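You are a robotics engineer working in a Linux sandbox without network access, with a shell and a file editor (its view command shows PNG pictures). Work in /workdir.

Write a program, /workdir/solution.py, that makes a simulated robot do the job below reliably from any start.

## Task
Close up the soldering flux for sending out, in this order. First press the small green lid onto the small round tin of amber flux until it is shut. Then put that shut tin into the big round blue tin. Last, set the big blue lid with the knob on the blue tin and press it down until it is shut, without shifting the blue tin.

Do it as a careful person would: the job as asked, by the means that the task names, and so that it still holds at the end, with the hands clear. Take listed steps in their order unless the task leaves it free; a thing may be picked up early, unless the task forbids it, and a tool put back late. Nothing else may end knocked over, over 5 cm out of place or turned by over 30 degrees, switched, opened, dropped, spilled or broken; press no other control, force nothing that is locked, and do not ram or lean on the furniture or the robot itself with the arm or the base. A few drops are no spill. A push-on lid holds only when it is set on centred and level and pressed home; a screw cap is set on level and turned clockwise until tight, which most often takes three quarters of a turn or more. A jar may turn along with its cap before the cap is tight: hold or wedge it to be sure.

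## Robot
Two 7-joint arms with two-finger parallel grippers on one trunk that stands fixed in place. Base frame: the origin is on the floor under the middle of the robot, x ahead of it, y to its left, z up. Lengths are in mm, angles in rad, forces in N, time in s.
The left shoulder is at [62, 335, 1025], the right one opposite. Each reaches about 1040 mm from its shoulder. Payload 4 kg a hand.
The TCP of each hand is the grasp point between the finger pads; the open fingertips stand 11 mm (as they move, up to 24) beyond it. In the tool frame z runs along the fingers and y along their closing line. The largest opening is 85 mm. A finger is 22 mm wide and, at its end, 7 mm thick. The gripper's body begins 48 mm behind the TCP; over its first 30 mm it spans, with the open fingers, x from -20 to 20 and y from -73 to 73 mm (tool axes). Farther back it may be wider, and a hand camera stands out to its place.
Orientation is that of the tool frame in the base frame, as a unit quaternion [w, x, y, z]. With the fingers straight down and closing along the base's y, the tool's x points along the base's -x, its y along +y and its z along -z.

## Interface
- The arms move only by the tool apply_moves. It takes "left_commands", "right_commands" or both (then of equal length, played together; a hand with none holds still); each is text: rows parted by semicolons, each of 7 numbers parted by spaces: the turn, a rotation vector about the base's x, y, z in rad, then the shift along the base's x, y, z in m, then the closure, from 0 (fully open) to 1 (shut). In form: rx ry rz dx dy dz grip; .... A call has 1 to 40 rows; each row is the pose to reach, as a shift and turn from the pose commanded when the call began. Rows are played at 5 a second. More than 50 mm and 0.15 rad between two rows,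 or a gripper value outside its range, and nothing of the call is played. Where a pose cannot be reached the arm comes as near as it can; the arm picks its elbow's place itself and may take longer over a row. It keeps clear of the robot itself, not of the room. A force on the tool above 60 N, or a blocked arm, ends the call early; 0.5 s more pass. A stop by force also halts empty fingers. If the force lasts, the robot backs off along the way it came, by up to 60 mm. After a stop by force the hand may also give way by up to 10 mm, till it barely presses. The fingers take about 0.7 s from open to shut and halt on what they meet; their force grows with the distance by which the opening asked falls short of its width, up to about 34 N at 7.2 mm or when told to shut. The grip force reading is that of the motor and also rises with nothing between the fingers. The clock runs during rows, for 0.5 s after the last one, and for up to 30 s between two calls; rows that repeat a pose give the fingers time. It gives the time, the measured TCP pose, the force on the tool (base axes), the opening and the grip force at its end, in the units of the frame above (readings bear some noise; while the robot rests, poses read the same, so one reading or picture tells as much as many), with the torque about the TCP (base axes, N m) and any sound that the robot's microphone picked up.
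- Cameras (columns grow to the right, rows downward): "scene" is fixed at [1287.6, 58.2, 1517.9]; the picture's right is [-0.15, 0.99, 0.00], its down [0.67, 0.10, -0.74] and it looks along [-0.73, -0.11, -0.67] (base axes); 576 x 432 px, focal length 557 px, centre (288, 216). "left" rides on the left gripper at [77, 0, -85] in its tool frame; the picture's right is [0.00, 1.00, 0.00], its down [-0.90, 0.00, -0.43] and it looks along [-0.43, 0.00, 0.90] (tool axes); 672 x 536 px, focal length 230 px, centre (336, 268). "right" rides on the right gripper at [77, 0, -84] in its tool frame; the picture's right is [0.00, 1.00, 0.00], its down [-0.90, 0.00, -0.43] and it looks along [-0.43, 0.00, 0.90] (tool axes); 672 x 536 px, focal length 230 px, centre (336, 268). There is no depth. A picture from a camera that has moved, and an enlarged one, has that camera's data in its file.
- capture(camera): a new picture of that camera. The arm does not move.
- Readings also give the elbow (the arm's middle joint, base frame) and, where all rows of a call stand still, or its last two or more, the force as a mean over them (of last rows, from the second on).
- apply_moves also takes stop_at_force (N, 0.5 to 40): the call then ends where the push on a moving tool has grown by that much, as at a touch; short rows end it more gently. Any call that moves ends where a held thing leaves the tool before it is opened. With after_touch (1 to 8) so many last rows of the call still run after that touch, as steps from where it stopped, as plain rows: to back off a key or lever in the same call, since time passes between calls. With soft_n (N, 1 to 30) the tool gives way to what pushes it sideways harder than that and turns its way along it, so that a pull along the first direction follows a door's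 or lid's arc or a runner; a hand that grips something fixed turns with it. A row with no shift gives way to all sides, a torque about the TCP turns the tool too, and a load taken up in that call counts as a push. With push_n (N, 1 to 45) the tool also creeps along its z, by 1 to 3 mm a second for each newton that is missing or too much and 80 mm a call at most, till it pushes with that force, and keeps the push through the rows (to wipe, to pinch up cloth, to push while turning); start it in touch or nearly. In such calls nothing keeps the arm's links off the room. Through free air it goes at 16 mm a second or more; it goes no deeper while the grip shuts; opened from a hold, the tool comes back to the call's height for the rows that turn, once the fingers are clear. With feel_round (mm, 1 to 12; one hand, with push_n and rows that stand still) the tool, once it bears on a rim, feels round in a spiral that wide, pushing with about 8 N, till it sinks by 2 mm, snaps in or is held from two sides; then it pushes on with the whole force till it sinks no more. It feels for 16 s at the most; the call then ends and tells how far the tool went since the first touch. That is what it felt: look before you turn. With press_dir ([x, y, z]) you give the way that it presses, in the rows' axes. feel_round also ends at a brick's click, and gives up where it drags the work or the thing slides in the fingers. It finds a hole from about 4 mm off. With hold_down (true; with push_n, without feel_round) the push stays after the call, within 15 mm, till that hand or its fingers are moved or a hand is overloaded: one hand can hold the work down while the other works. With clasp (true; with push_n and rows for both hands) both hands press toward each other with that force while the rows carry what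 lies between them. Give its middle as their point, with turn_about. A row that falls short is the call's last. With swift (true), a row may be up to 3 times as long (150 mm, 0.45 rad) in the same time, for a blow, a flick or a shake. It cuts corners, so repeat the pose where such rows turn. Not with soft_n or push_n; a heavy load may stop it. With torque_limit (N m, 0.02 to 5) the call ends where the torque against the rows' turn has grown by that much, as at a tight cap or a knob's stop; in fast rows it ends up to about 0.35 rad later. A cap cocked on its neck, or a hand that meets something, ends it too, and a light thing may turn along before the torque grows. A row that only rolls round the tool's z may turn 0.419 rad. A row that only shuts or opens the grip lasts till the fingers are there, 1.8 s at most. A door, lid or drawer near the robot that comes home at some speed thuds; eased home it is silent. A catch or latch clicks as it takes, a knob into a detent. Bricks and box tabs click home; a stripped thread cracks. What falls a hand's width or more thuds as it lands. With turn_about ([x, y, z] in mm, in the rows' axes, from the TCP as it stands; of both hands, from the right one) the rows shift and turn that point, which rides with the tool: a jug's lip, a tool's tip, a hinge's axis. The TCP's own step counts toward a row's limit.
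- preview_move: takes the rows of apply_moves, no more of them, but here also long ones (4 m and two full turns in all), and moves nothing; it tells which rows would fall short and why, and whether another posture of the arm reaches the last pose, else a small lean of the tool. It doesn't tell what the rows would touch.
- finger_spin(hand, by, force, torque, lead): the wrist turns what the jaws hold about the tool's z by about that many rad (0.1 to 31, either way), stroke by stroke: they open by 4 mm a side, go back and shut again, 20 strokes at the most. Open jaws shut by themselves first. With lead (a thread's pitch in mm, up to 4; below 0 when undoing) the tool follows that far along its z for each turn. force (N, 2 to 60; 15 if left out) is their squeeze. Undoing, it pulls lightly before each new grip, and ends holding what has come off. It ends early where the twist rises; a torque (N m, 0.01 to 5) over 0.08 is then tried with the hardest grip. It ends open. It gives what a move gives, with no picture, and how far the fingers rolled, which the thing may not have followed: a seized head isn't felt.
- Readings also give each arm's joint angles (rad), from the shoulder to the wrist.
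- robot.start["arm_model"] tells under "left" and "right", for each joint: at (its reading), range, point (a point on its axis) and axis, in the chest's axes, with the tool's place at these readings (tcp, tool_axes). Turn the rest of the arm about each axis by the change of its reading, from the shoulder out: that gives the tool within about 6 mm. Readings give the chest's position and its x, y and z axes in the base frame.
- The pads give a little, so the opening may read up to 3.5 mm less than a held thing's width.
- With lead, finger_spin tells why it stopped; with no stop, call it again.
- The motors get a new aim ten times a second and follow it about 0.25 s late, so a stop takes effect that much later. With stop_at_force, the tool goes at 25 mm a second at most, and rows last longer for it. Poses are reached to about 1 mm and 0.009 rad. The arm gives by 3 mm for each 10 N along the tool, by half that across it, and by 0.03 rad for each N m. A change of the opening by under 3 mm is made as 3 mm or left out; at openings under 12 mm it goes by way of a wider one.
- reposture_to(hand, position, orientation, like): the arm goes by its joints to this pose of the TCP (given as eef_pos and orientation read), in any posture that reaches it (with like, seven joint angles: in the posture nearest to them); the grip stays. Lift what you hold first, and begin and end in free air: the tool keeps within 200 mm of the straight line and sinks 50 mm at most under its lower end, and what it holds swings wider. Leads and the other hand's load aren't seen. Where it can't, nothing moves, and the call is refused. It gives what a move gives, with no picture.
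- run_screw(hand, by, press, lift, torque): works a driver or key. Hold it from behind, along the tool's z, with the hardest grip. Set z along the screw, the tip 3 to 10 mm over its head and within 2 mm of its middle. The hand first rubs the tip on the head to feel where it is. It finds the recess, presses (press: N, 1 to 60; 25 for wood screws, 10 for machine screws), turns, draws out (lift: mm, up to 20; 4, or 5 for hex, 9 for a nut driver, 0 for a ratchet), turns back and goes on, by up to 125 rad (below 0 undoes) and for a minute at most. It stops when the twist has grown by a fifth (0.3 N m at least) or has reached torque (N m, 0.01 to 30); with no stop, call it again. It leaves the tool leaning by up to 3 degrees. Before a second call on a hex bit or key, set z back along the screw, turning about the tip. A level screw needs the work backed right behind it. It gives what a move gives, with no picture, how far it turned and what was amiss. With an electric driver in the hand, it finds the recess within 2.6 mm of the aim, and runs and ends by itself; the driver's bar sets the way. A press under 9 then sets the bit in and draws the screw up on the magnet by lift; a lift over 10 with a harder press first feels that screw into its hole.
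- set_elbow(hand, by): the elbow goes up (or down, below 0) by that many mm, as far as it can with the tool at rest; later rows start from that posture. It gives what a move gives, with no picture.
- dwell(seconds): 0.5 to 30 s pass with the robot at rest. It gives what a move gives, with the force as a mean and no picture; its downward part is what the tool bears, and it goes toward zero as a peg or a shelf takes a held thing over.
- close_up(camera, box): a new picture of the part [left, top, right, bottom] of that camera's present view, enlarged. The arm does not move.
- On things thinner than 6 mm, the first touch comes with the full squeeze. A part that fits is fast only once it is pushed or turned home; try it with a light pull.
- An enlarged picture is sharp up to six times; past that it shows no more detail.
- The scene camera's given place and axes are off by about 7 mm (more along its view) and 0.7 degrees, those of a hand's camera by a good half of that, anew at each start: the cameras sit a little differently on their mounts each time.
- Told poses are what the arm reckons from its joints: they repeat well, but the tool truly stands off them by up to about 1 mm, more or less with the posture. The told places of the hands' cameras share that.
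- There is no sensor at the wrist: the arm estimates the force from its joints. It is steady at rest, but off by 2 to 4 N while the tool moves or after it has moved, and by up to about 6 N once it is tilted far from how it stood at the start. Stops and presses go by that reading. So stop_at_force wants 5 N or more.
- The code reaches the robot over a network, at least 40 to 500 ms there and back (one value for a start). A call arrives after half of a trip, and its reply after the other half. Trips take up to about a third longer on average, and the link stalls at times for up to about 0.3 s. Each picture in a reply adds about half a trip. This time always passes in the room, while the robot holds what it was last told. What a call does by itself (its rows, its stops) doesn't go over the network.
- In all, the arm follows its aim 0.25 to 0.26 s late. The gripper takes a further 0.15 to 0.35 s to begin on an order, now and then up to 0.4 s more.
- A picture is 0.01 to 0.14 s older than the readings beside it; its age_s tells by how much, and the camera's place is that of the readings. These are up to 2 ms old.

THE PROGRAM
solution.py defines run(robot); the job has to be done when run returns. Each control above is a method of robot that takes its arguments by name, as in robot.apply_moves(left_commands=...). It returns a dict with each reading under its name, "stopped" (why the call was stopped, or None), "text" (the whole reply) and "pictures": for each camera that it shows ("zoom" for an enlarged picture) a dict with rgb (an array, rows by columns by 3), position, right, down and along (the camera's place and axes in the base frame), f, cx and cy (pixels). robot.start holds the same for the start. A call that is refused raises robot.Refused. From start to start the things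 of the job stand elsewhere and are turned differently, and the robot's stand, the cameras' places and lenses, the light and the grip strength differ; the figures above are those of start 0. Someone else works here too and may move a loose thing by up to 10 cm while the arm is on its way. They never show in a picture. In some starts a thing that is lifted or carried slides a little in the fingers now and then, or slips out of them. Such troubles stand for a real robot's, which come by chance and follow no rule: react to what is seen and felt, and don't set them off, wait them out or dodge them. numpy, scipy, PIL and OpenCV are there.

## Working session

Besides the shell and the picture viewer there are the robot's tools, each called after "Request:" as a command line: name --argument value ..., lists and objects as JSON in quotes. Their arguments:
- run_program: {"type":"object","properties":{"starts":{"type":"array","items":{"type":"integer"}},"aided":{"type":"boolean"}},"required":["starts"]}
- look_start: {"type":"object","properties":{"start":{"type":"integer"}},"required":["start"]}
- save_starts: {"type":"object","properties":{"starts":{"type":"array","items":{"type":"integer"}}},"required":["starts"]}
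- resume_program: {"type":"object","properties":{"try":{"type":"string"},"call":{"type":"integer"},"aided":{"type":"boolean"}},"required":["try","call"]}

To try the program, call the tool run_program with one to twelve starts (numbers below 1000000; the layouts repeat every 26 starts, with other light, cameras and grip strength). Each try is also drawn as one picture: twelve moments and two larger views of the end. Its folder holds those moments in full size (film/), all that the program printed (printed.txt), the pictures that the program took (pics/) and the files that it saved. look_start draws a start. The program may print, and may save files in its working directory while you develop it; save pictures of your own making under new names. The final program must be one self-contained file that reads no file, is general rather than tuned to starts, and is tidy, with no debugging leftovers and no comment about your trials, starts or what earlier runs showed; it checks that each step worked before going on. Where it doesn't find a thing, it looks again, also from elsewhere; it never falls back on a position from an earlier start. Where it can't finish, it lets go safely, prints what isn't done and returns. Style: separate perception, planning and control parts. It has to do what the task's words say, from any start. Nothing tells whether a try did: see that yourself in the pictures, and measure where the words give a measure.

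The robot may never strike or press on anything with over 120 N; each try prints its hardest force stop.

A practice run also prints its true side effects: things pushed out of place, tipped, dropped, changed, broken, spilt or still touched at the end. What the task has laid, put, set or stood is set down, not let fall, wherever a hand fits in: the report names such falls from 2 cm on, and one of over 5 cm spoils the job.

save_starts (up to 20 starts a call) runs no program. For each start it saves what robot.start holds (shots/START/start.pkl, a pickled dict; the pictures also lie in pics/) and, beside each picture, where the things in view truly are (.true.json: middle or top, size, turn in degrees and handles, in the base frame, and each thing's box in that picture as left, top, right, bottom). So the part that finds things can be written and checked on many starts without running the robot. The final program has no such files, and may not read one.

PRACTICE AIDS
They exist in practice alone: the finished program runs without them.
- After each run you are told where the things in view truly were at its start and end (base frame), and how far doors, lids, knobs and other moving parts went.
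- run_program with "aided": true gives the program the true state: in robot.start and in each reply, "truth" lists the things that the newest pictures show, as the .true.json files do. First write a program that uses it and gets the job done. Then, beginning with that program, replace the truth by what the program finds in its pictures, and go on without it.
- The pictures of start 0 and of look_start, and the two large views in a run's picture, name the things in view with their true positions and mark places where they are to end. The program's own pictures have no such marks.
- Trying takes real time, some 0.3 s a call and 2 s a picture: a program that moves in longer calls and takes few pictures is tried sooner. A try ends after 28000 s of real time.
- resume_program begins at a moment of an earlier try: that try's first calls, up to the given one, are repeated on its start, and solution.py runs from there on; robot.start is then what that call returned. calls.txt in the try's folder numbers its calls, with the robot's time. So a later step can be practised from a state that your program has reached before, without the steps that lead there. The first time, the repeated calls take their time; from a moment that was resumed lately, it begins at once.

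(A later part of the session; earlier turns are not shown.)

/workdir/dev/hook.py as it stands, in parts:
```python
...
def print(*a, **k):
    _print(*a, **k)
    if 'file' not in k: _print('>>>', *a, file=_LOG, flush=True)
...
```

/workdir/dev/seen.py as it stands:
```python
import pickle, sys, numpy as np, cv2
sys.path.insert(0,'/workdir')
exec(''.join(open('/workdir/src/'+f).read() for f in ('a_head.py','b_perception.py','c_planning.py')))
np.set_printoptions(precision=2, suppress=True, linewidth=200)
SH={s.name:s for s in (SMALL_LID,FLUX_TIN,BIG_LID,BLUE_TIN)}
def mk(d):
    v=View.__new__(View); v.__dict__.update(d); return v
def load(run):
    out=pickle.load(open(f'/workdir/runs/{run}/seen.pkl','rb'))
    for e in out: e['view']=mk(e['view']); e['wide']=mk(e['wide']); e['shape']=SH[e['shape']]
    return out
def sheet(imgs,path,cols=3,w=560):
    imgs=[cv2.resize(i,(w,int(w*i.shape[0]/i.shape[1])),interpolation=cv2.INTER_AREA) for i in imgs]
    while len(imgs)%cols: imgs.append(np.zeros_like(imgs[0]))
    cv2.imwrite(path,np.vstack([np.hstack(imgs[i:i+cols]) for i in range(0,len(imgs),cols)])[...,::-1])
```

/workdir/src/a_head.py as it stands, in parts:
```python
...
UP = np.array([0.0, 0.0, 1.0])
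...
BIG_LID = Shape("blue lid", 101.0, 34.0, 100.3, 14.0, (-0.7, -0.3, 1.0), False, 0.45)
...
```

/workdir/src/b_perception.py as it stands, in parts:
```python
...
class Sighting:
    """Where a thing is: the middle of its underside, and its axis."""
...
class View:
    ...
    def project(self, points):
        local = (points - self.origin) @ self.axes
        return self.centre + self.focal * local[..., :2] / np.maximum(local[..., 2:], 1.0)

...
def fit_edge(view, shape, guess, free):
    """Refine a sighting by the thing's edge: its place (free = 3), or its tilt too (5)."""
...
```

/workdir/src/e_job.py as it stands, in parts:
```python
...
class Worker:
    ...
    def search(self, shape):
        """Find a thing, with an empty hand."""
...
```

View /workdir/runs/014_start26/film.png

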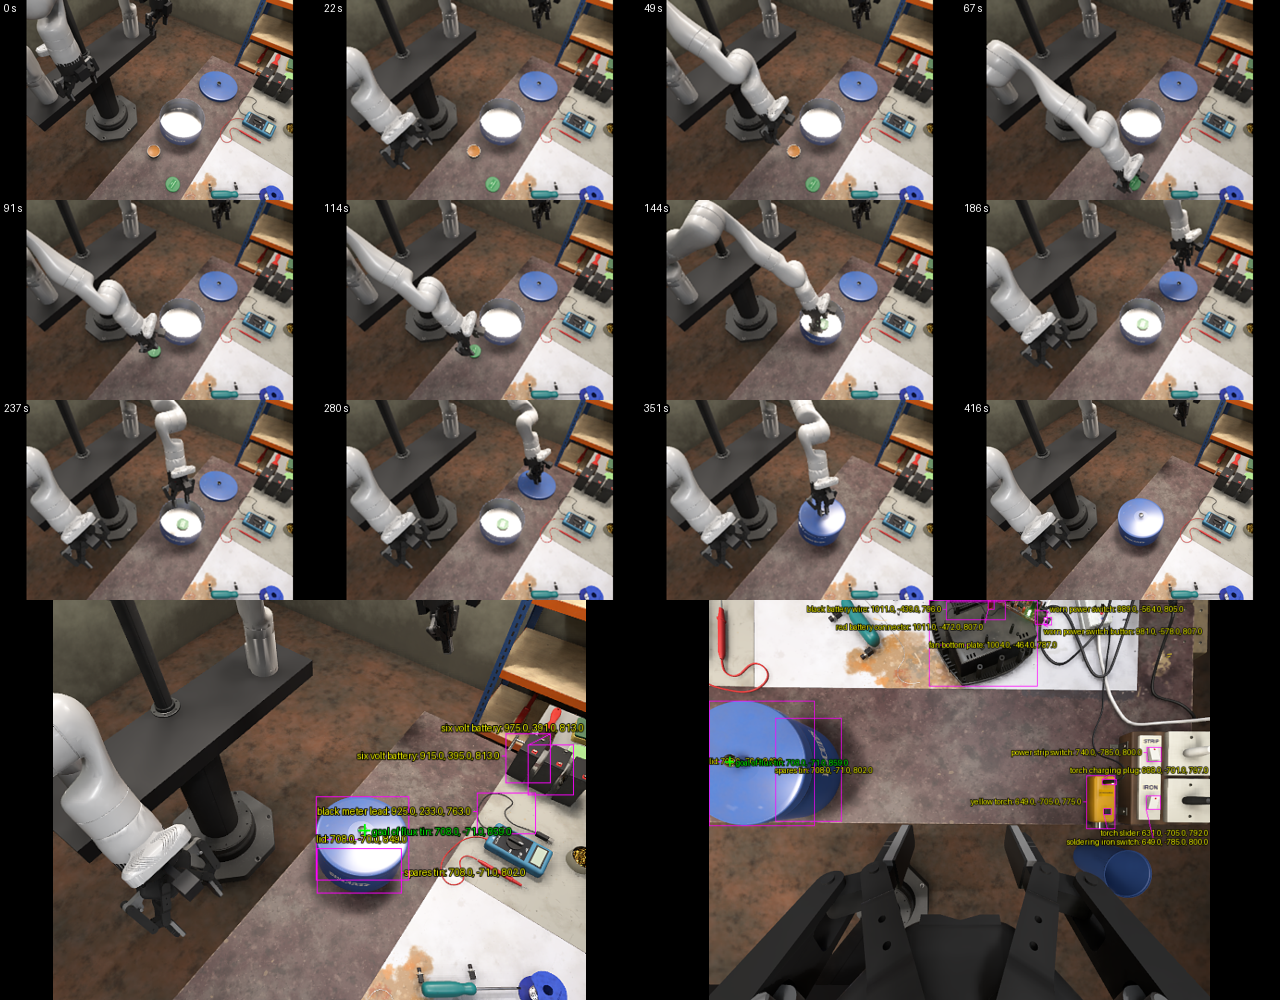

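```bash
cd /workdir && sed -e 's/ j \[[^]]*\]//' runs/014_start26/log.txt | sed -n '/^#194/,$p' | grep -v "hover \|approach" | cut -c1-175 | head -50; echo; sed -e 's/ j \[[^]]*\]//' runs/014_start33/log.txt | sed -n '/^#110/,$p' | grep -v "hover \|approach" | cut -c1-175 | head -42
python3 - <<'EOF'
exec(open('/workdir/dev/seen.py').read())
S=[e for e in load('014_start26') if e['shape'] is BIG_LID]
print([(e['n'],e['who'][:22]) for e in S])
def crop(e,k=0.35):
    v=e['view']; p=v.project(e['guess'][0]+[0,0,26]); h,w=v.rgb.shape[:2]
    x0=int(np.clip(p[0]-w*k/2,0,w-w*k)); y0=int(np.clip(p[1]-h*k/2,0,h-h*k))
    return v.rgb[y0:y0+int(h*k),x0:x0+int(w*k)]
sheet([crop(S[1]),crop(S[2]),S[-4]['wide'].rgb],'/workdir/dev/o.png')
EOF
```

```text
#194 t311 move<rise_to<go_over l [723.5, 258.2, 885.6] F [-1.6, -1.3, 0.0] w 10.4  ['stopped in row 8 (left hand): the held thing left the tool; the commanded pose is now the 
>>> Setback: the left hand was stopped on its way (stopped in row 8 (left hand): the held thing left the tool; the commanded pose is now the measured one).
#195 t312 recover l [723.6, 258.3, 885.7] F [-1.9, -1.3, -0.8] w 10.4  
#196 t314 set_opening<let_go<recover l [723.5, 258.3, 885.6] F [-1.9, -1.3, -0.8] w 46.4  
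#197 t316 move<rise_to<let_go l [723.7, 258.5, 930.6] F [0.0, -1.1, 0.4] w 46.4  
   see look<search<shut_blue_tin blue lid [725.73 258.59 758.55] tilt 0.0 sup 0.84 err [-0.27  1.59 -1.45] truetilt 0
#200 t321 move<hover<search l [682.5, -44.2, 920.0] F [-1.5, 0.4, 1.0] w 46.4  
   see look<search<shut_blue_tin blue tin [711.19 -62.31 759.01] tilt 0.0 sup 0.89 err [ 0.19  1.69 -0.49] truetilt 0
#203 t326 move<go_over<travel l [722.1, 259.0, 920.0] F [-0.8, -2.4, 0.8] w 46.4  
#208 t334 lower_until_touch<take<shut_blue_tin l [722.0, 259.2, 801.6] F [-2.3, -1.0, 1.6] w 46.4  ['touch']
#209 t335 move<take<shut_blue_tin l [722.3, 259.2, 804.1] F [-1.5, -1.0, 0.2] w 46.4  
#210 t337 set_opening<take<shut_blue_tin l [722.4, 259.2, 804.1] F [-1.4, -1.2, 0.9] w 20.9  
   see check_load<take<shut_blue_tin blue lid [725.56 259.82 759.56] tilt 0.0 sup 0.69 err [-0.44  1.82 -0.44] truetilt 0
#213 t340 move<rise_to<go_over l [721.9, 259.1, 898.4] F [-1.8, -0.8, -1.7] w 20.9  
#214 t344 move<go_over<travel l [714.4, 78.6, 898.0] F [-1.2, -0.6, -0.5] w 20.9  
   see look<hold_over<set_on blue tin [711.2  -62.73 759.07] tilt 0.0 sup 0.71 err [ 0.2   1.27 -0.43] truetilt 0
#217 t348 move<hold_over<set_on l [708.2, -61.4, 898.1] F [-0.8, 0.7, -0.3] w 20.9  
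   see check_load<hold_over<set_on blue lid [708.17 -56.96 847.64] tilt 0.0 sup 0.62 err [ 0.17  4.04 -0.36] truetilt 2
#220 t350 move<line_up<_l l [710.9, -65.9, 899.7] F [-1.3, 1.2, -1.3] w 20.9  
#221 t351 move<line_up<_l l [711.0, -66.1, 898.3] F [-1.5, 0.7, 0.5] w 20.9  
#222 t353 move<line_up<_l l [711.0, -66.7, 901.6] F [-1.8, -0.6, -1.6] w 20.9  
#223 t354 move<line_up<_l l [710.8, -66.7, 899.9] F [-2.0, -0.5, -0.9] w 20.9  
#224 t355 move<line_up<_l l [711.4, -67.0, 897.9] F [-2.0, -0.4, 0.2] w 20.9  
   lined up err [0.07 0.12 0.87]
#225 t359 lower_until_touch<set_on<shut_blue_tin l [710.5, -67.3, 887.8] F [-1.5, -0.1, 1.1] w 20.9  ['touch']
#226 t360 move<rise_to<set_on l [710.9, -67.7, 903.2] F [-1.3, -1.7, -1.4] w 20.9  
#227 t364 move<go_over<travel l [717.6, 72.7, 904.3] F [-0.7, -0.4, -1.0] w 20.9  
   see look<hold_over<set_on blue tin [707.69 -69.88 758.78] tilt 0.0 sup 0.70 err [ 0.69  1.12 -0.72] truetilt 0
#230 t368 move<hold_over<set_on l [707.6, -73.8, 904.0] F [-2.1, 0.5, -1.1] w 20.9  
   see check_load<hold_over<set_on blue lid [705.65 -74.28 854.39] tilt 4.9 sup 0.68 err [-1.35  0.72 -0.61] truetilt 5
#233 t370 move<line_up<_l l [709.1, -71.1, 898.2] F [-1.6, 0.3, -0.2] w 20.9  
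#234 t371 move<line_up<_l l [709.3, -69.7, 896.6] F [-0.7, 1.2, -0.2] w 20.9  
#235 t373 move<line_up<_l l [709.5, -69.7, 901.3] F [-1.8, 0.8, -1.9] w 20.9  
#236 t374 move<line_up<_l l [709.5, -69.6, 897.9] F [-1.8, 0.8, -1.3] w 20.9  
#237 t375 move<line_up<_l l [709.6, -70.0, 896.2] F [-1.7, 0.1, -0.7] w 20.9  
#238 t377 move<line_up<_l l [709.6, -69.7, 901.9] F [-1.9, -1.2, -1.1] w 20.9  
#239 t378 move<line_up<_l l [709.9, -69.8, 898.3] F [-1.9, -1.0, -0.5] w 20.9  
#240 t379 move<line_up<_l l [709.2, -69.2, 895.2] F [-1.8, -1.5, -0.4] w 20.9  
   lined up err [-0.44  0.2  -0.69]
#241 t383 lower_until_touch<set_on<shut_blue_tin l [708.4, -70.5, 881.0] F [-4.2, -2.8, 1.4] w 20.9  ['touch']
#242 t385 set_opening<let_go<set_on l [709.7, -69.1, 880.6] F [-1.3, -0.4, 0.0] w 46.1  ['heard: snap']
#243 t387 move<rise_to<let_go l [709.5, -69.5, 926.1] F [-0.5, -1.4, -0.2] w 46.1  
#245 t390 move<rise_to<go_over l [709.5, -69.0, 937.6] F [-1.0, -1.4, 0.5] w 0.0  
#246 t392 move<go_over<travel l [706.0, -70.4, 937.6] F [-1.4, -1.4, 1.0] w 0.0  
#250 t397 lower_until_touch<press_home<shut_blue_tin l [707.5, -68.1, 891.5] F [-2.2, 0.5, 2.0] w 0.0  ['touch']
#251 t399 push<press<press_home l [707.6, -68.1, 891.4] F [-2.3, 0.6, 10.3] w 0.0 10 
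#252 t401 push<press<press_home l [707.3, -67.9, 891.3] F [-0.7, -0.5, 17.2] w 0.0 17 
#253 t403 push<press<press_home l [707.2, -67.8, 891.2] F [-3.0, 0.7, 25.0] w 0.0 24 
#254 t404 push<press<press_home l [707.8, -68.2, 891.4] F [-1.7, -0.1, 4.1] w 0.0 2 
#255 t406 press<press_home<shut_blue_tin l [707.5, -68.0, 899.8] F [-1.9, 0.3, -0.2] w 0.0  

#110 t195 lower_until_touch<take<shut_blue_tin l [685.9, 349.1, 802.3] F [-1.6, 2.3, 2.3] w 46.4  ['touch']
#111 t196 move<take<shut_blue_tin l [685.9, 349.1, 804.6] F [-0.9, 2.4, 1.5] w 46.4  
#112 t199 set_opening<take<shut_blue_tin l [686.0, 349.1, 804.8] F [-0.3, 2.3, 1.7] w 21.2  
   see check_load<take<shut_blue_tin blue lid [689.52 348.62 760.17] tilt 0.0 sup 0.68 err [-0.48 -0.38  0.17] truetilt 0
#115 t202 move<rise_to<go_over l [686.1, 348.9, 898.8] F [0.3, 0.9, -1.9] w 21.2  
#116 t204 move<go_over<travel l [686.5, 264.0, 898.4] F [-2.1, -1.1, 0.4] w 10.4  ['stopped in row 10 (left hand): the held thing left the tool; the commanded pose is now the 
>>> Setback: the left hand was stopped on its way (stopped in row 10 (left hand): the held thing left the tool; the commanded pose is now the measured one).
#117 t205 recover l [686.4, 264.0, 898.8] F [-1.9, -0.7, 0.5] w 10.4  
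#118 t207 set_opening<let_go<recover l [686.4, 264.0, 898.8] F [-1.9, -0.7, 0.5] w 46.4  
#119 t209 move<rise_to<let_go l [686.5, 264.0, 943.4] F [-0.3, 1.4, 1.2] w 46.4  
   see look<search<shut_blue_tin blue lid [689.91 294.   759.35] tilt 0.0 sup 0.84 err [-1.09  0.   -0.65] truetilt 0
#122 t213 move<hover<search l [663.0, 5.1, 920.2] F [-1.2, 2.3, -0.3] w 46.4  
   see look<search<shut_blue_tin blue tin [692.72 -10.65 759.36] tilt 0.0 sup 0.85 err [-0.28 -0.65 -0.14] truetilt 0
#125 t218 move<go_over<travel l [685.9, 294.2, 919.9] F [-3.2, 0.5, 0.8] w 46.4  
#130 t225 lower_until_touch<take<shut_blue_tin l [686.0, 294.1, 802.6] F [-1.1, 0.9, 3.5] w 46.4  ['touch']
#131 t226 move<take<shut_blue_tin l [686.2, 294.1, 804.6] F [-0.3, 1.2, 1.9] w 46.4  
#132 t229 set_opening<take<shut_blue_tin l [686.2, 294.0, 804.8] F [0.0, 0.3, 1.3] w 21.2  
   see check_load<take<shut_blue_tin blue lid [690.   293.22 760.16] tilt 0.0 sup 0.68 err [ 0.   -0.78  0.16] truetilt 0
#135 t232 move<rise_to<go_over l [686.4, 293.8, 898.5] F [-1.9, 0.7, -0.2] w 21.2  
#136 t236 move<go_over<travel l [688.4, 131.3, 898.0] F [-2.5, 1.2, -0.3] w 21.2  
   see look<hold_over<set_on blue tin [692.33 -10.95 759.59] tilt 0.0 sup 0.72 err [-0.67 -0.95  0.09] truetilt 0
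#139 t240 move<hold_over<set_on l [689.0, -8.9, 897.5] F [-0.4, 1.9, 0.1] w 21.2  
   see check_load<hold_over<set_on blue lid [690.92  -8.84 847.67] tilt 0.0 sup 0.67 err [-0.08  0.16  0.67] truetilt 1
#142 t241 move<line_up<_l l [690.2, -9.8, 899.6] F [0.1, 0.7, -1.3] w 21.2  
#143 t243 move<line_up<_l l [690.4, -11.1, 897.7] F [-0.4, 1.5, -0.2] w 21.2  
   lined up err [-0.   -0.09  0.78]
#144 t247 lower_until_touch<set_on<shut_blue_tin l [691.1, -10.5, 882.6] F [-1.6, 2.1, 2.1] w 21.2  ['touch']
#145 t249 set_opening<let_go<set_on l [690.1, -11.1, 882.3] F [-0.6, 0.6, 2.6] w 46.1  
#146 t250 move<rise_to<let_go l [690.3, -11.0, 927.4] F [-2.8, 0.0, 2.3] w 46.1  
#148 t254 move<rise_to<go_over l [690.5, -11.2, 937.8] F [-3.4, 0.4, 1.2] w 0.0  
#149 t255 move<go_over<travel l [692.6, -10.9, 937.8] F [-2.7, -0.1, 1.3] w 0.0  
#153 t259 lower_until_touch<press_home<shut_blue_tin l [691.5, -11.1, 892.1] F [-0.2, 3.0, 1.8] w 0.0  ['heard: snap', 'touch']
#154 t261 push<press<press_home l [691.4, -11.1, 892.0] F [-0.5, 2.4, 10.9] w 0.0 10 
#155 t263 push<press<press_home l [691.2, -10.9, 892.0] F [-0.5, 2.3, 17.8] w 0.0 17 
#156 t265 push<press<press_home l [690.7, -10.6, 892.1] F [-0.4, 2.6, 25.8] w 0.0 24 
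#157 t267 push<press<press_home l [691.4, -11.2, 892.4] F [-0.9, 1.4, 3.4] w 0.0 2 
#158 t269 press<press_home<shut_blue_tin l [690.1, -11.2, 901.4] F [-1.5, 0.9, -1.3] w 0.0  
#159 t271 move<rise_to<press_home l [690.7, -11.0, 938.4] F [-0.7, 1.0, 0.6] w 0.0  
   see look<search<shut_blue_tin blue lid [692.03 -11.13 832.02] tilt 0.0 sup 0.71 err [ 0.03 -0.13  0.02] truetilt 0
#162 t272 recover l [690.7, -11.0, 938.2] F [-0.8, 1.1, 0.6] w 0.0  
#163 t278 move<withdraw l [620.6, 418.7, 1011.2] F [-1.9, 0.9, 2.3] w 0.0  
>>> All three steps are done.
[(100, 'look<search<shut_blue_'), (108, 'look<search<approach'), (114, 'check_load<take<shut_b'), (121, 'look<search<shut_blue_'), (128, 'look<search<approach'), (134, 'check_load<take<shut_b'), (140, 'look<search<shut_blue_'), (147, 'look<search<approach'), (153, 'check_load<take<shut_b'), (160, 'look<search<shut_blue_'), (167, 'look<search<approach'), (173, 'check_load<take<shut_b'), (180, 'look<search<shut_blue_'), (187, 'look<search<approach'), (193, 'check_load<take<shut_b'), (199, 'look<search<shut_blue_'), (206, 'look<search<approach'), (212, 'check_load<take<shut_b'), (219, 'check_load<hold_over<s'), (232, 'check_load<hold_over<s'), (248, 'look<search<approach'), (258, 'look<search<shut_blue_')]Traceback (most recent call last):
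  File "<stdin>", line 8, in <module>
  File "<string>", line 15, in sheet
    return _nx.concatenate(arrs, 1, dtype=dtype, casting=casting)
           ~~~~~~~~~~~~~~~^^^^^^^^^^^^^^^^^^^^^^^^^^^^^^^^^^^^^^^
ValueError: all the input array dimensions except for the concatenation axis must match exactly, but along dimension 0, the array at index 0 has size 445 and the array at index 2 has size 446
```

View /workdir/dev/o.png

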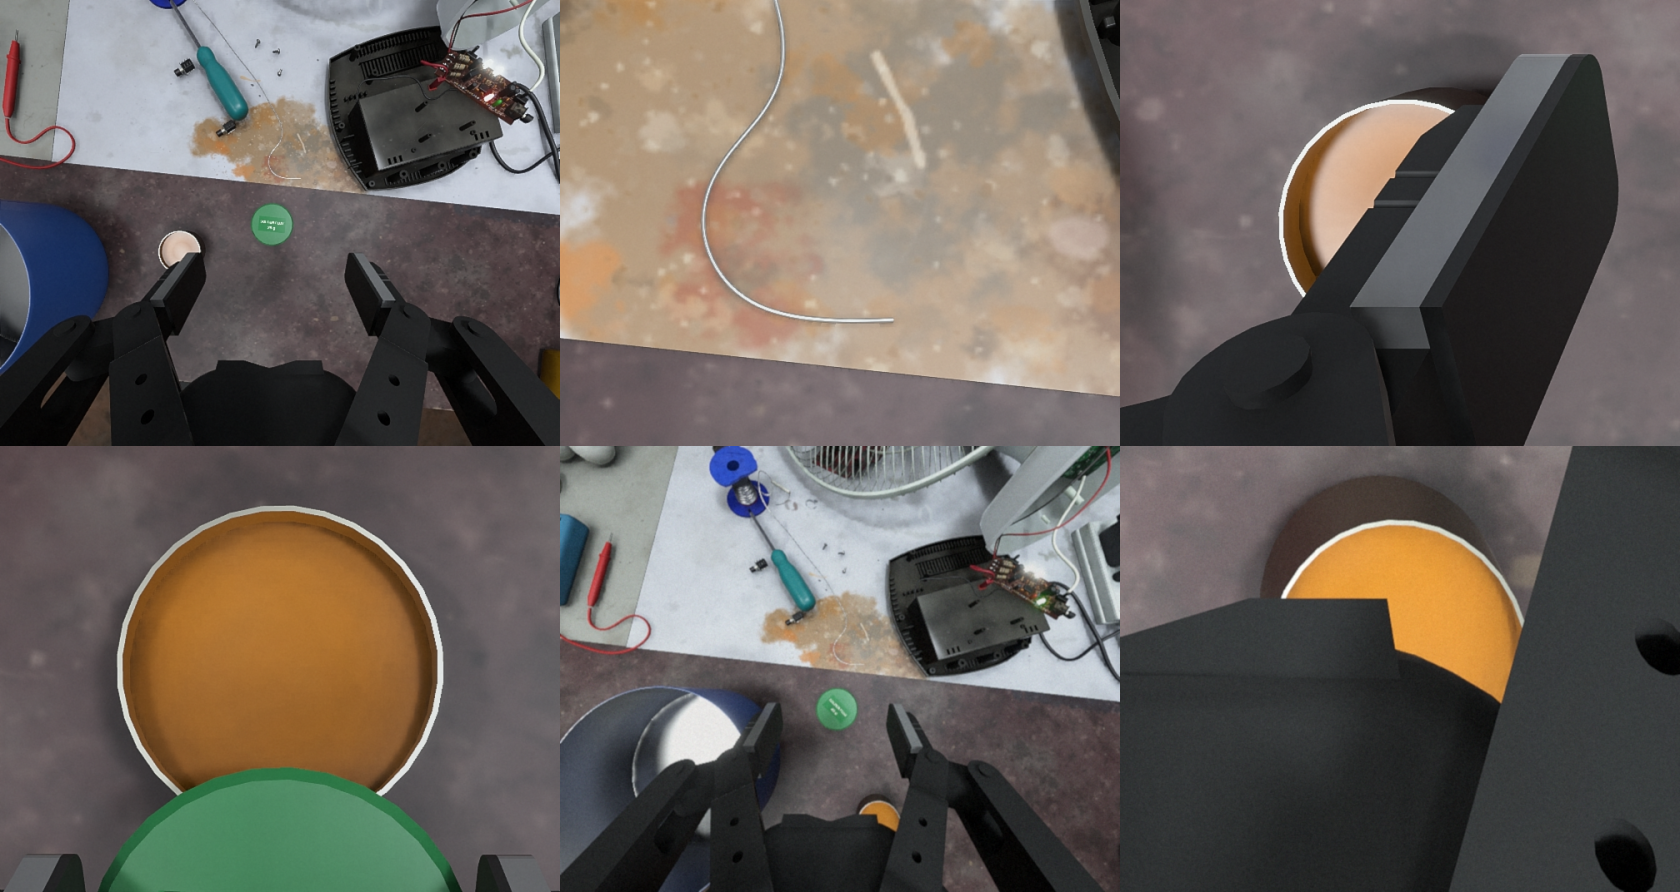

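```bash
cd /workdir && sed -i 's/(w,int(w\*i.shape\[0\]\/i.shape\[1\]))/(w,int(w*0.8))/' dev/seen.py && python3 - <<'EOF'
exec(open('/workdir/dev/seen.py').read())
S=[e for e in load('014_start26') if e['shape'] is BIG_LID]
def crop(e,k=0.3):
    v=e['view']; p=v.project(e['guess'][0]+[0,0,26]); h,w=v.rgb.shape[:2]
    x0=int(np.clip(p[0]-w*k/2,0,w-w*k)); y0=int(np.clip(p[1]-h*k/2,0,h-h*k))
    return v.rgb[y0:y0+int(h*k),x0:x0+int(w*k)]
sheet([crop(S[1]),crop(S[2]),crop(S[-4])],'/workdir/dev/o2.png',w=480)
EOF
```

```text
(no output)
```

View /workdir/dev/o2.png

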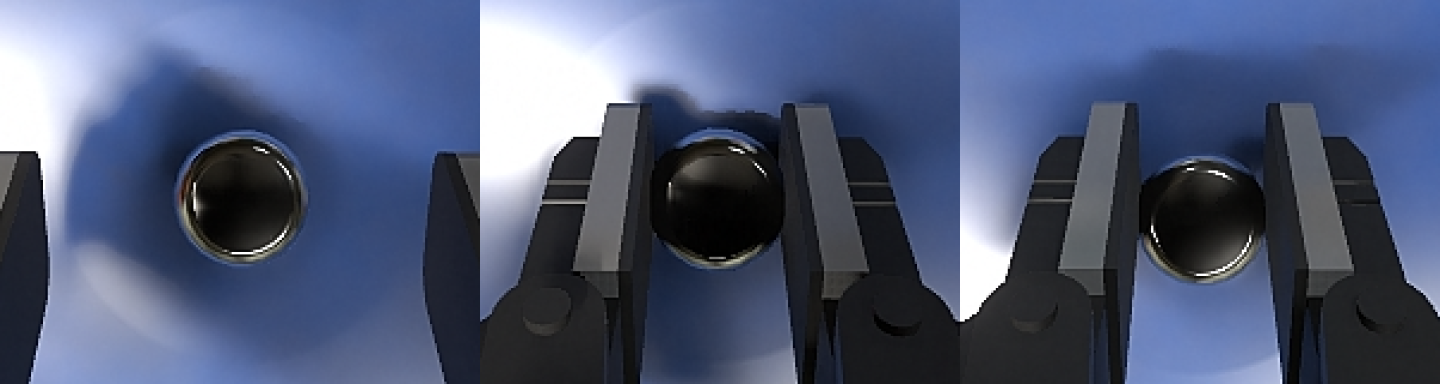

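```bash
cd /workdir && cat > dev/slide.py <<'EOF'
import sys,re,glob
for pat in sys.argv[1:]:
  for d in sorted(glob.glob('runs/%s_*'%pat),key=lambda s:int(s.split('start')[1])):
    out=[];z=None;z0=None
    for l in open(d+'/log.txt'):
        m=re.match(r'#(\d+) t(\d+) (\S+) . \[(.*?)\]',l)
        if m:
            z=float(m.group(4).split(',')[2]); t=int(m.group(2))
            if 'left the tool' in l: out.append('DROP@%ds'%(t-t0))
        m=re.search(r'see check_load<(\w+)\S* (\w+) lid \[(.*?)\].*truetilt (\d+)',l)
        if m:
            rel=float(m.group(3).split()[2])-z
            if m.group(1)=='take': z0=rel; t0=t; out.append('| '+m.group(2)[0]+':')
            else: out.append('%.1f'%(rel-z0)+('/%s°'%m.group(4) if int(m.group(4)) else ''))
    print(d[5:],' '.join(out))
EOF
python3 dev/slide.py 010 013 014 | cut -c1-200; grep -h "grasp_force" start0/*.txt 2>/dev/null | head -2; python3 - <<'EOF'
import pickle
s=pickle.load(open('/workdir/shots/3/start.pkl','rb'))
print([k for k in s])
import json,glob
for f in glob.glob('/workdir/shots/3/pics/*scene*.true.json'):
    t=json.load(open(f))
    for e in (t if isinstance(t,list) else t.get('things',t)):
        if e['name'] in('lid','spares tin','flux tin lid'): print(e)
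EOF
```

```text
010_start1 | g: 0.1 1.0/3° 0.0/7° -0.3/1° 1.6/8° | g: -0.2 -0.1/7° 0.7/17° | g: 0.1 | g: -0.0 | g: 0.3 | g: 0.7 | g: 0.2 | g: 0.7
010_start2 | g: -0.1 | g: | g: | g: 0.0
010_start3 | g: 0.0 -0.4/1° -0.7/1° -0.2/1° -0.7 | g: | g: | g: 0.4/1° | g: -0.4 | b: DROP@4s | b: -0.2
010_start4 | g: -0.1 | g: -0.2 | b: 0.0
010_start5 | g: | g: 0.2 0.2 | g: 0.4 | b: 0.6
010_start7 | g: DROP@6s | g: 0.4 | g: 0.2 | b: DROP@5s | b: 0.4
013_start1 | g: -0.1 | g: -0.0 | b: -0.3
013_start2 | g: -0.0 | g: 0.0 | b: 0.1
013_start6 | g: 0.1 | g: -0.0 | b: -0.1
013_start8 | g: -0.2 | g: 0.6 | b: 0.1
013_start9 | g: -0.0 | g: -0.0 | b: 0.1
013_start10 | g: 0.0 | g: -0.5 | b: -0.1
013_start11 | g: -0.1 | g: 0.2 | b: -0.1
013_start12 | g: -0.2 | g: 0.4 | b: 0.5
014_start26 | g: 0.1 | g: 0.5 | b: DROP@3s | b: DROP@2s | b: DROP@2s | b: DROP@2s | b: DROP@2s | b: -5.9/2° -5.1/5°
014_start27 | g: 0.1 | g: 0.0 | b: 0.1
014_start29 | g: -0.2 | g: -0.2 | b: -0.1
014_start30 | g: 0.3 | g: -0.2 | b: 0.8
014_start33 | g: -0.2 | g: -0.4 | b: DROP@5s | b: -5.2/1°
014_start36 | g: 0.1 | g: 0.6 | b: -0.1
['stopped', 'text', 'time_s', 'left_eef_pos', 'left_orientation', 'left_contact_force', 'left_moment', 'left_gripper_width', 'left_grasp_force', 'left_joint angles', 'left_elbow', 'right_eef_pos', 'right_orientation', 'right_contact_force', 'right_moment', 'right_gripper_width', 'right_grasp_force', 'right_joint angles', 'right_elbow', 'chest position', 'chest axes', 'pictures', 'arm_model']
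{'name': 'spares tin', 'centre': [728.0, 64.0, 802.0], 'size': [196.0, 196.0, 85.0], 'yaw': 177.0, 'tilt': 0, 'foot_top_z': [760.0, 845.0], 'box': [205, 220, 309, 329]}
{'name': 'lid', 'centre': [740.0, 300.0, 777.0], 'size': [202.0, 202.0, 34.0], 'yaw': -90.0, 'tilt': 0, 'foot_top_z': [760.0, 794.0], 'handles': [[740.0, 300.0, 789.0]], 'box': [273, 325, 387, 432]}
```

```bash
cd /workdir && cat > dev/errs.py <<'EOF'
import sys,re,glob,numpy as np
np.set_printoptions(precision=1,suppress=True)
for pat in sys.argv[1:]:
  for d in sorted(glob.glob('runs/%s_*'%pat),key=lambda s:int(s.split('start')[1])):
    E=[]
    for l in open(d+'/log.txt'):
        if 'mount' in l: E.append([])
        m=re.search(r'err \[(.*?)\] truetilt 0',l)
        if m and E: E[-1].append([float(x) for x in m.group(1).split()])
    print(d[5:],*[np.median(e,0) for e in E if e])
EOF
python3 dev/errs.py 010 013 014
cat > dev/tilt.py <<'EOF'
exec(open('/workdir/dev/seen.py').read())
import glob
for d in sys.argv[1:]:
  for r in sorted(glob.glob(f'/workdir/runs/{d}*')):
    out=[]
    for e in load(r.split('/')[-1]):
        if e['shape'] is BIG_LID and e['who'].startswith('check_load'):
            lv=fit_edge(e['view'],BIG_LID,Sighting(e['guess'][0],UP),3); t=fit_edge(e['view'],BIG_LID,lv,5)
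            out.append('%s %.2f/%.2f T%s'%(np.degrees(t.axis[:2]).round(1),lv.support,t.support,e['true']['tilt']))
    print(r[-11:],' | '.join(out[-3:]))
EOF
python3 dev/tilt.py 013 014
```

```text
010_start1 [-0.4  0.5 -0. ]
010_start2 [ 0.3 -0.2  0.4]
010_start3 [-1.4 -1.4 -0.8] [-0.3 -0.2 -1.2]
010_start4 [ 0.8 -0.2 -0.2] [ 1.  -0.8  0.1]
010_start5 [0.6 0.2 1.7] [ 0.7 -1.1  0.6]
010_start7 [-0.4  1.1 -0.1] [-0.3  0.3 -0.2]
013_start1 [-0.4  0.8 -0.2] [0.4 1.4 0.1]
013_start2 [ 0.6 -0.4  0.4] [ 0.8 -1.4 -0.3]
013_start6 [-0.7 -1.6  1.1] [ 0.9  0.1 -0. ]
013_start8 [ 0.5 -0.4 -0.3] [ 0.3 -1.1  0.1]
013_start9 [1.3 0.8 0.8] [ 0.6 -0.5 -0. ]
013_start10 [-0.5  0.8  1.1] [-1.3  0.4  0.3]
013_start11 [ 0.4 -0.1  0.4] [ 0.  -2.2  0.3]
013_start12 [ 0.3  0.3 -0. ] [ 1.2  0.1 -0.7]
014_start26 [0.4 0.7 0.5] [-0.   1.5 -0.7]
014_start27 [-0.2  0.5  0.6] [-1.1  0.9  0.4]
014_start29 [-3.1  1.6 -0.6] [-1.4  1.2 -0.2]
014_start30 [-0.3  0.8  0.7] [-0.2  1.1 -0.1]
014_start33 [-0.9 -0.7  0.3] [-0.5 -0.6 -0. ]
014_start36 [ 1.1  0.4 -0.1] [-0.9 -1.4  0.4]
/013_start1 [-0.1 -0.1] 0.70/0.70 T0 | [ 0.1 -0.6] 0.69/0.70 T0
013_start10 [0.1 0. ] 0.68/0.68 T0 | [-0.4 -0. ] 0.69/0.68 T0
013_start11 [-0.1 -0. ] 0.69/0.68 T0 | [-0.1 -0.1] 0.69/0.69 T0
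013_start12 [-0.  -0.1] 0.69/0.69 T0 | [0.5 0.3] 0.68/0.68 T0
/013_start2 [ 0.  -0.1] 0.69/0.69 T0 | [ 0.2 -0.1] 0.69/0.69 T0
/013_start6 [-0.2  0.1] 0.70/0.69 T0 | [ 0.1 -0. ] 0.70/0.70 T0
/013_start8 [0.1 0. ] 0.70/0.70 T0 | [ 0.3 -0.4] 0.70/0.70 T0
/013_start9 [-0.1 -0.1] 0.70/0.70 T0 | [0. 0.] 0.70/0.70 T0
014_start26 [-0.1 -0.1] 0.69/0.69 T0 | [-0.2 -2.2] 0.62/0.68 T2 | [2.8 4. ] 0.50/0.68 T5
014_start27 [ 0.1 -0.1] 0.69/0.68 T0 | [-0.  -0.5] 0.69/0.68 T0
014_start29 [ 0.  -0.2] 0.70/0.70 T0 | [ 0.3 -0.1] 0.70/0.70 T0
014_start30 [-0.1 -0.1] 0.70/0.70 T0 | [-0.  -0.1] 0.70/0.70 T0
014_start33 [ 0.1 -0. ] 0.68/0.68 T0 | [ 0.  -0.1] 0.68/0.68 T0 | [-0.9 -1. ] 0.67/0.68 T1
014_start36 [ 0.2 -0.1] 0.69/0.69 T0 | [ 0.2 -0.1] 0.68/0.69 T0
```

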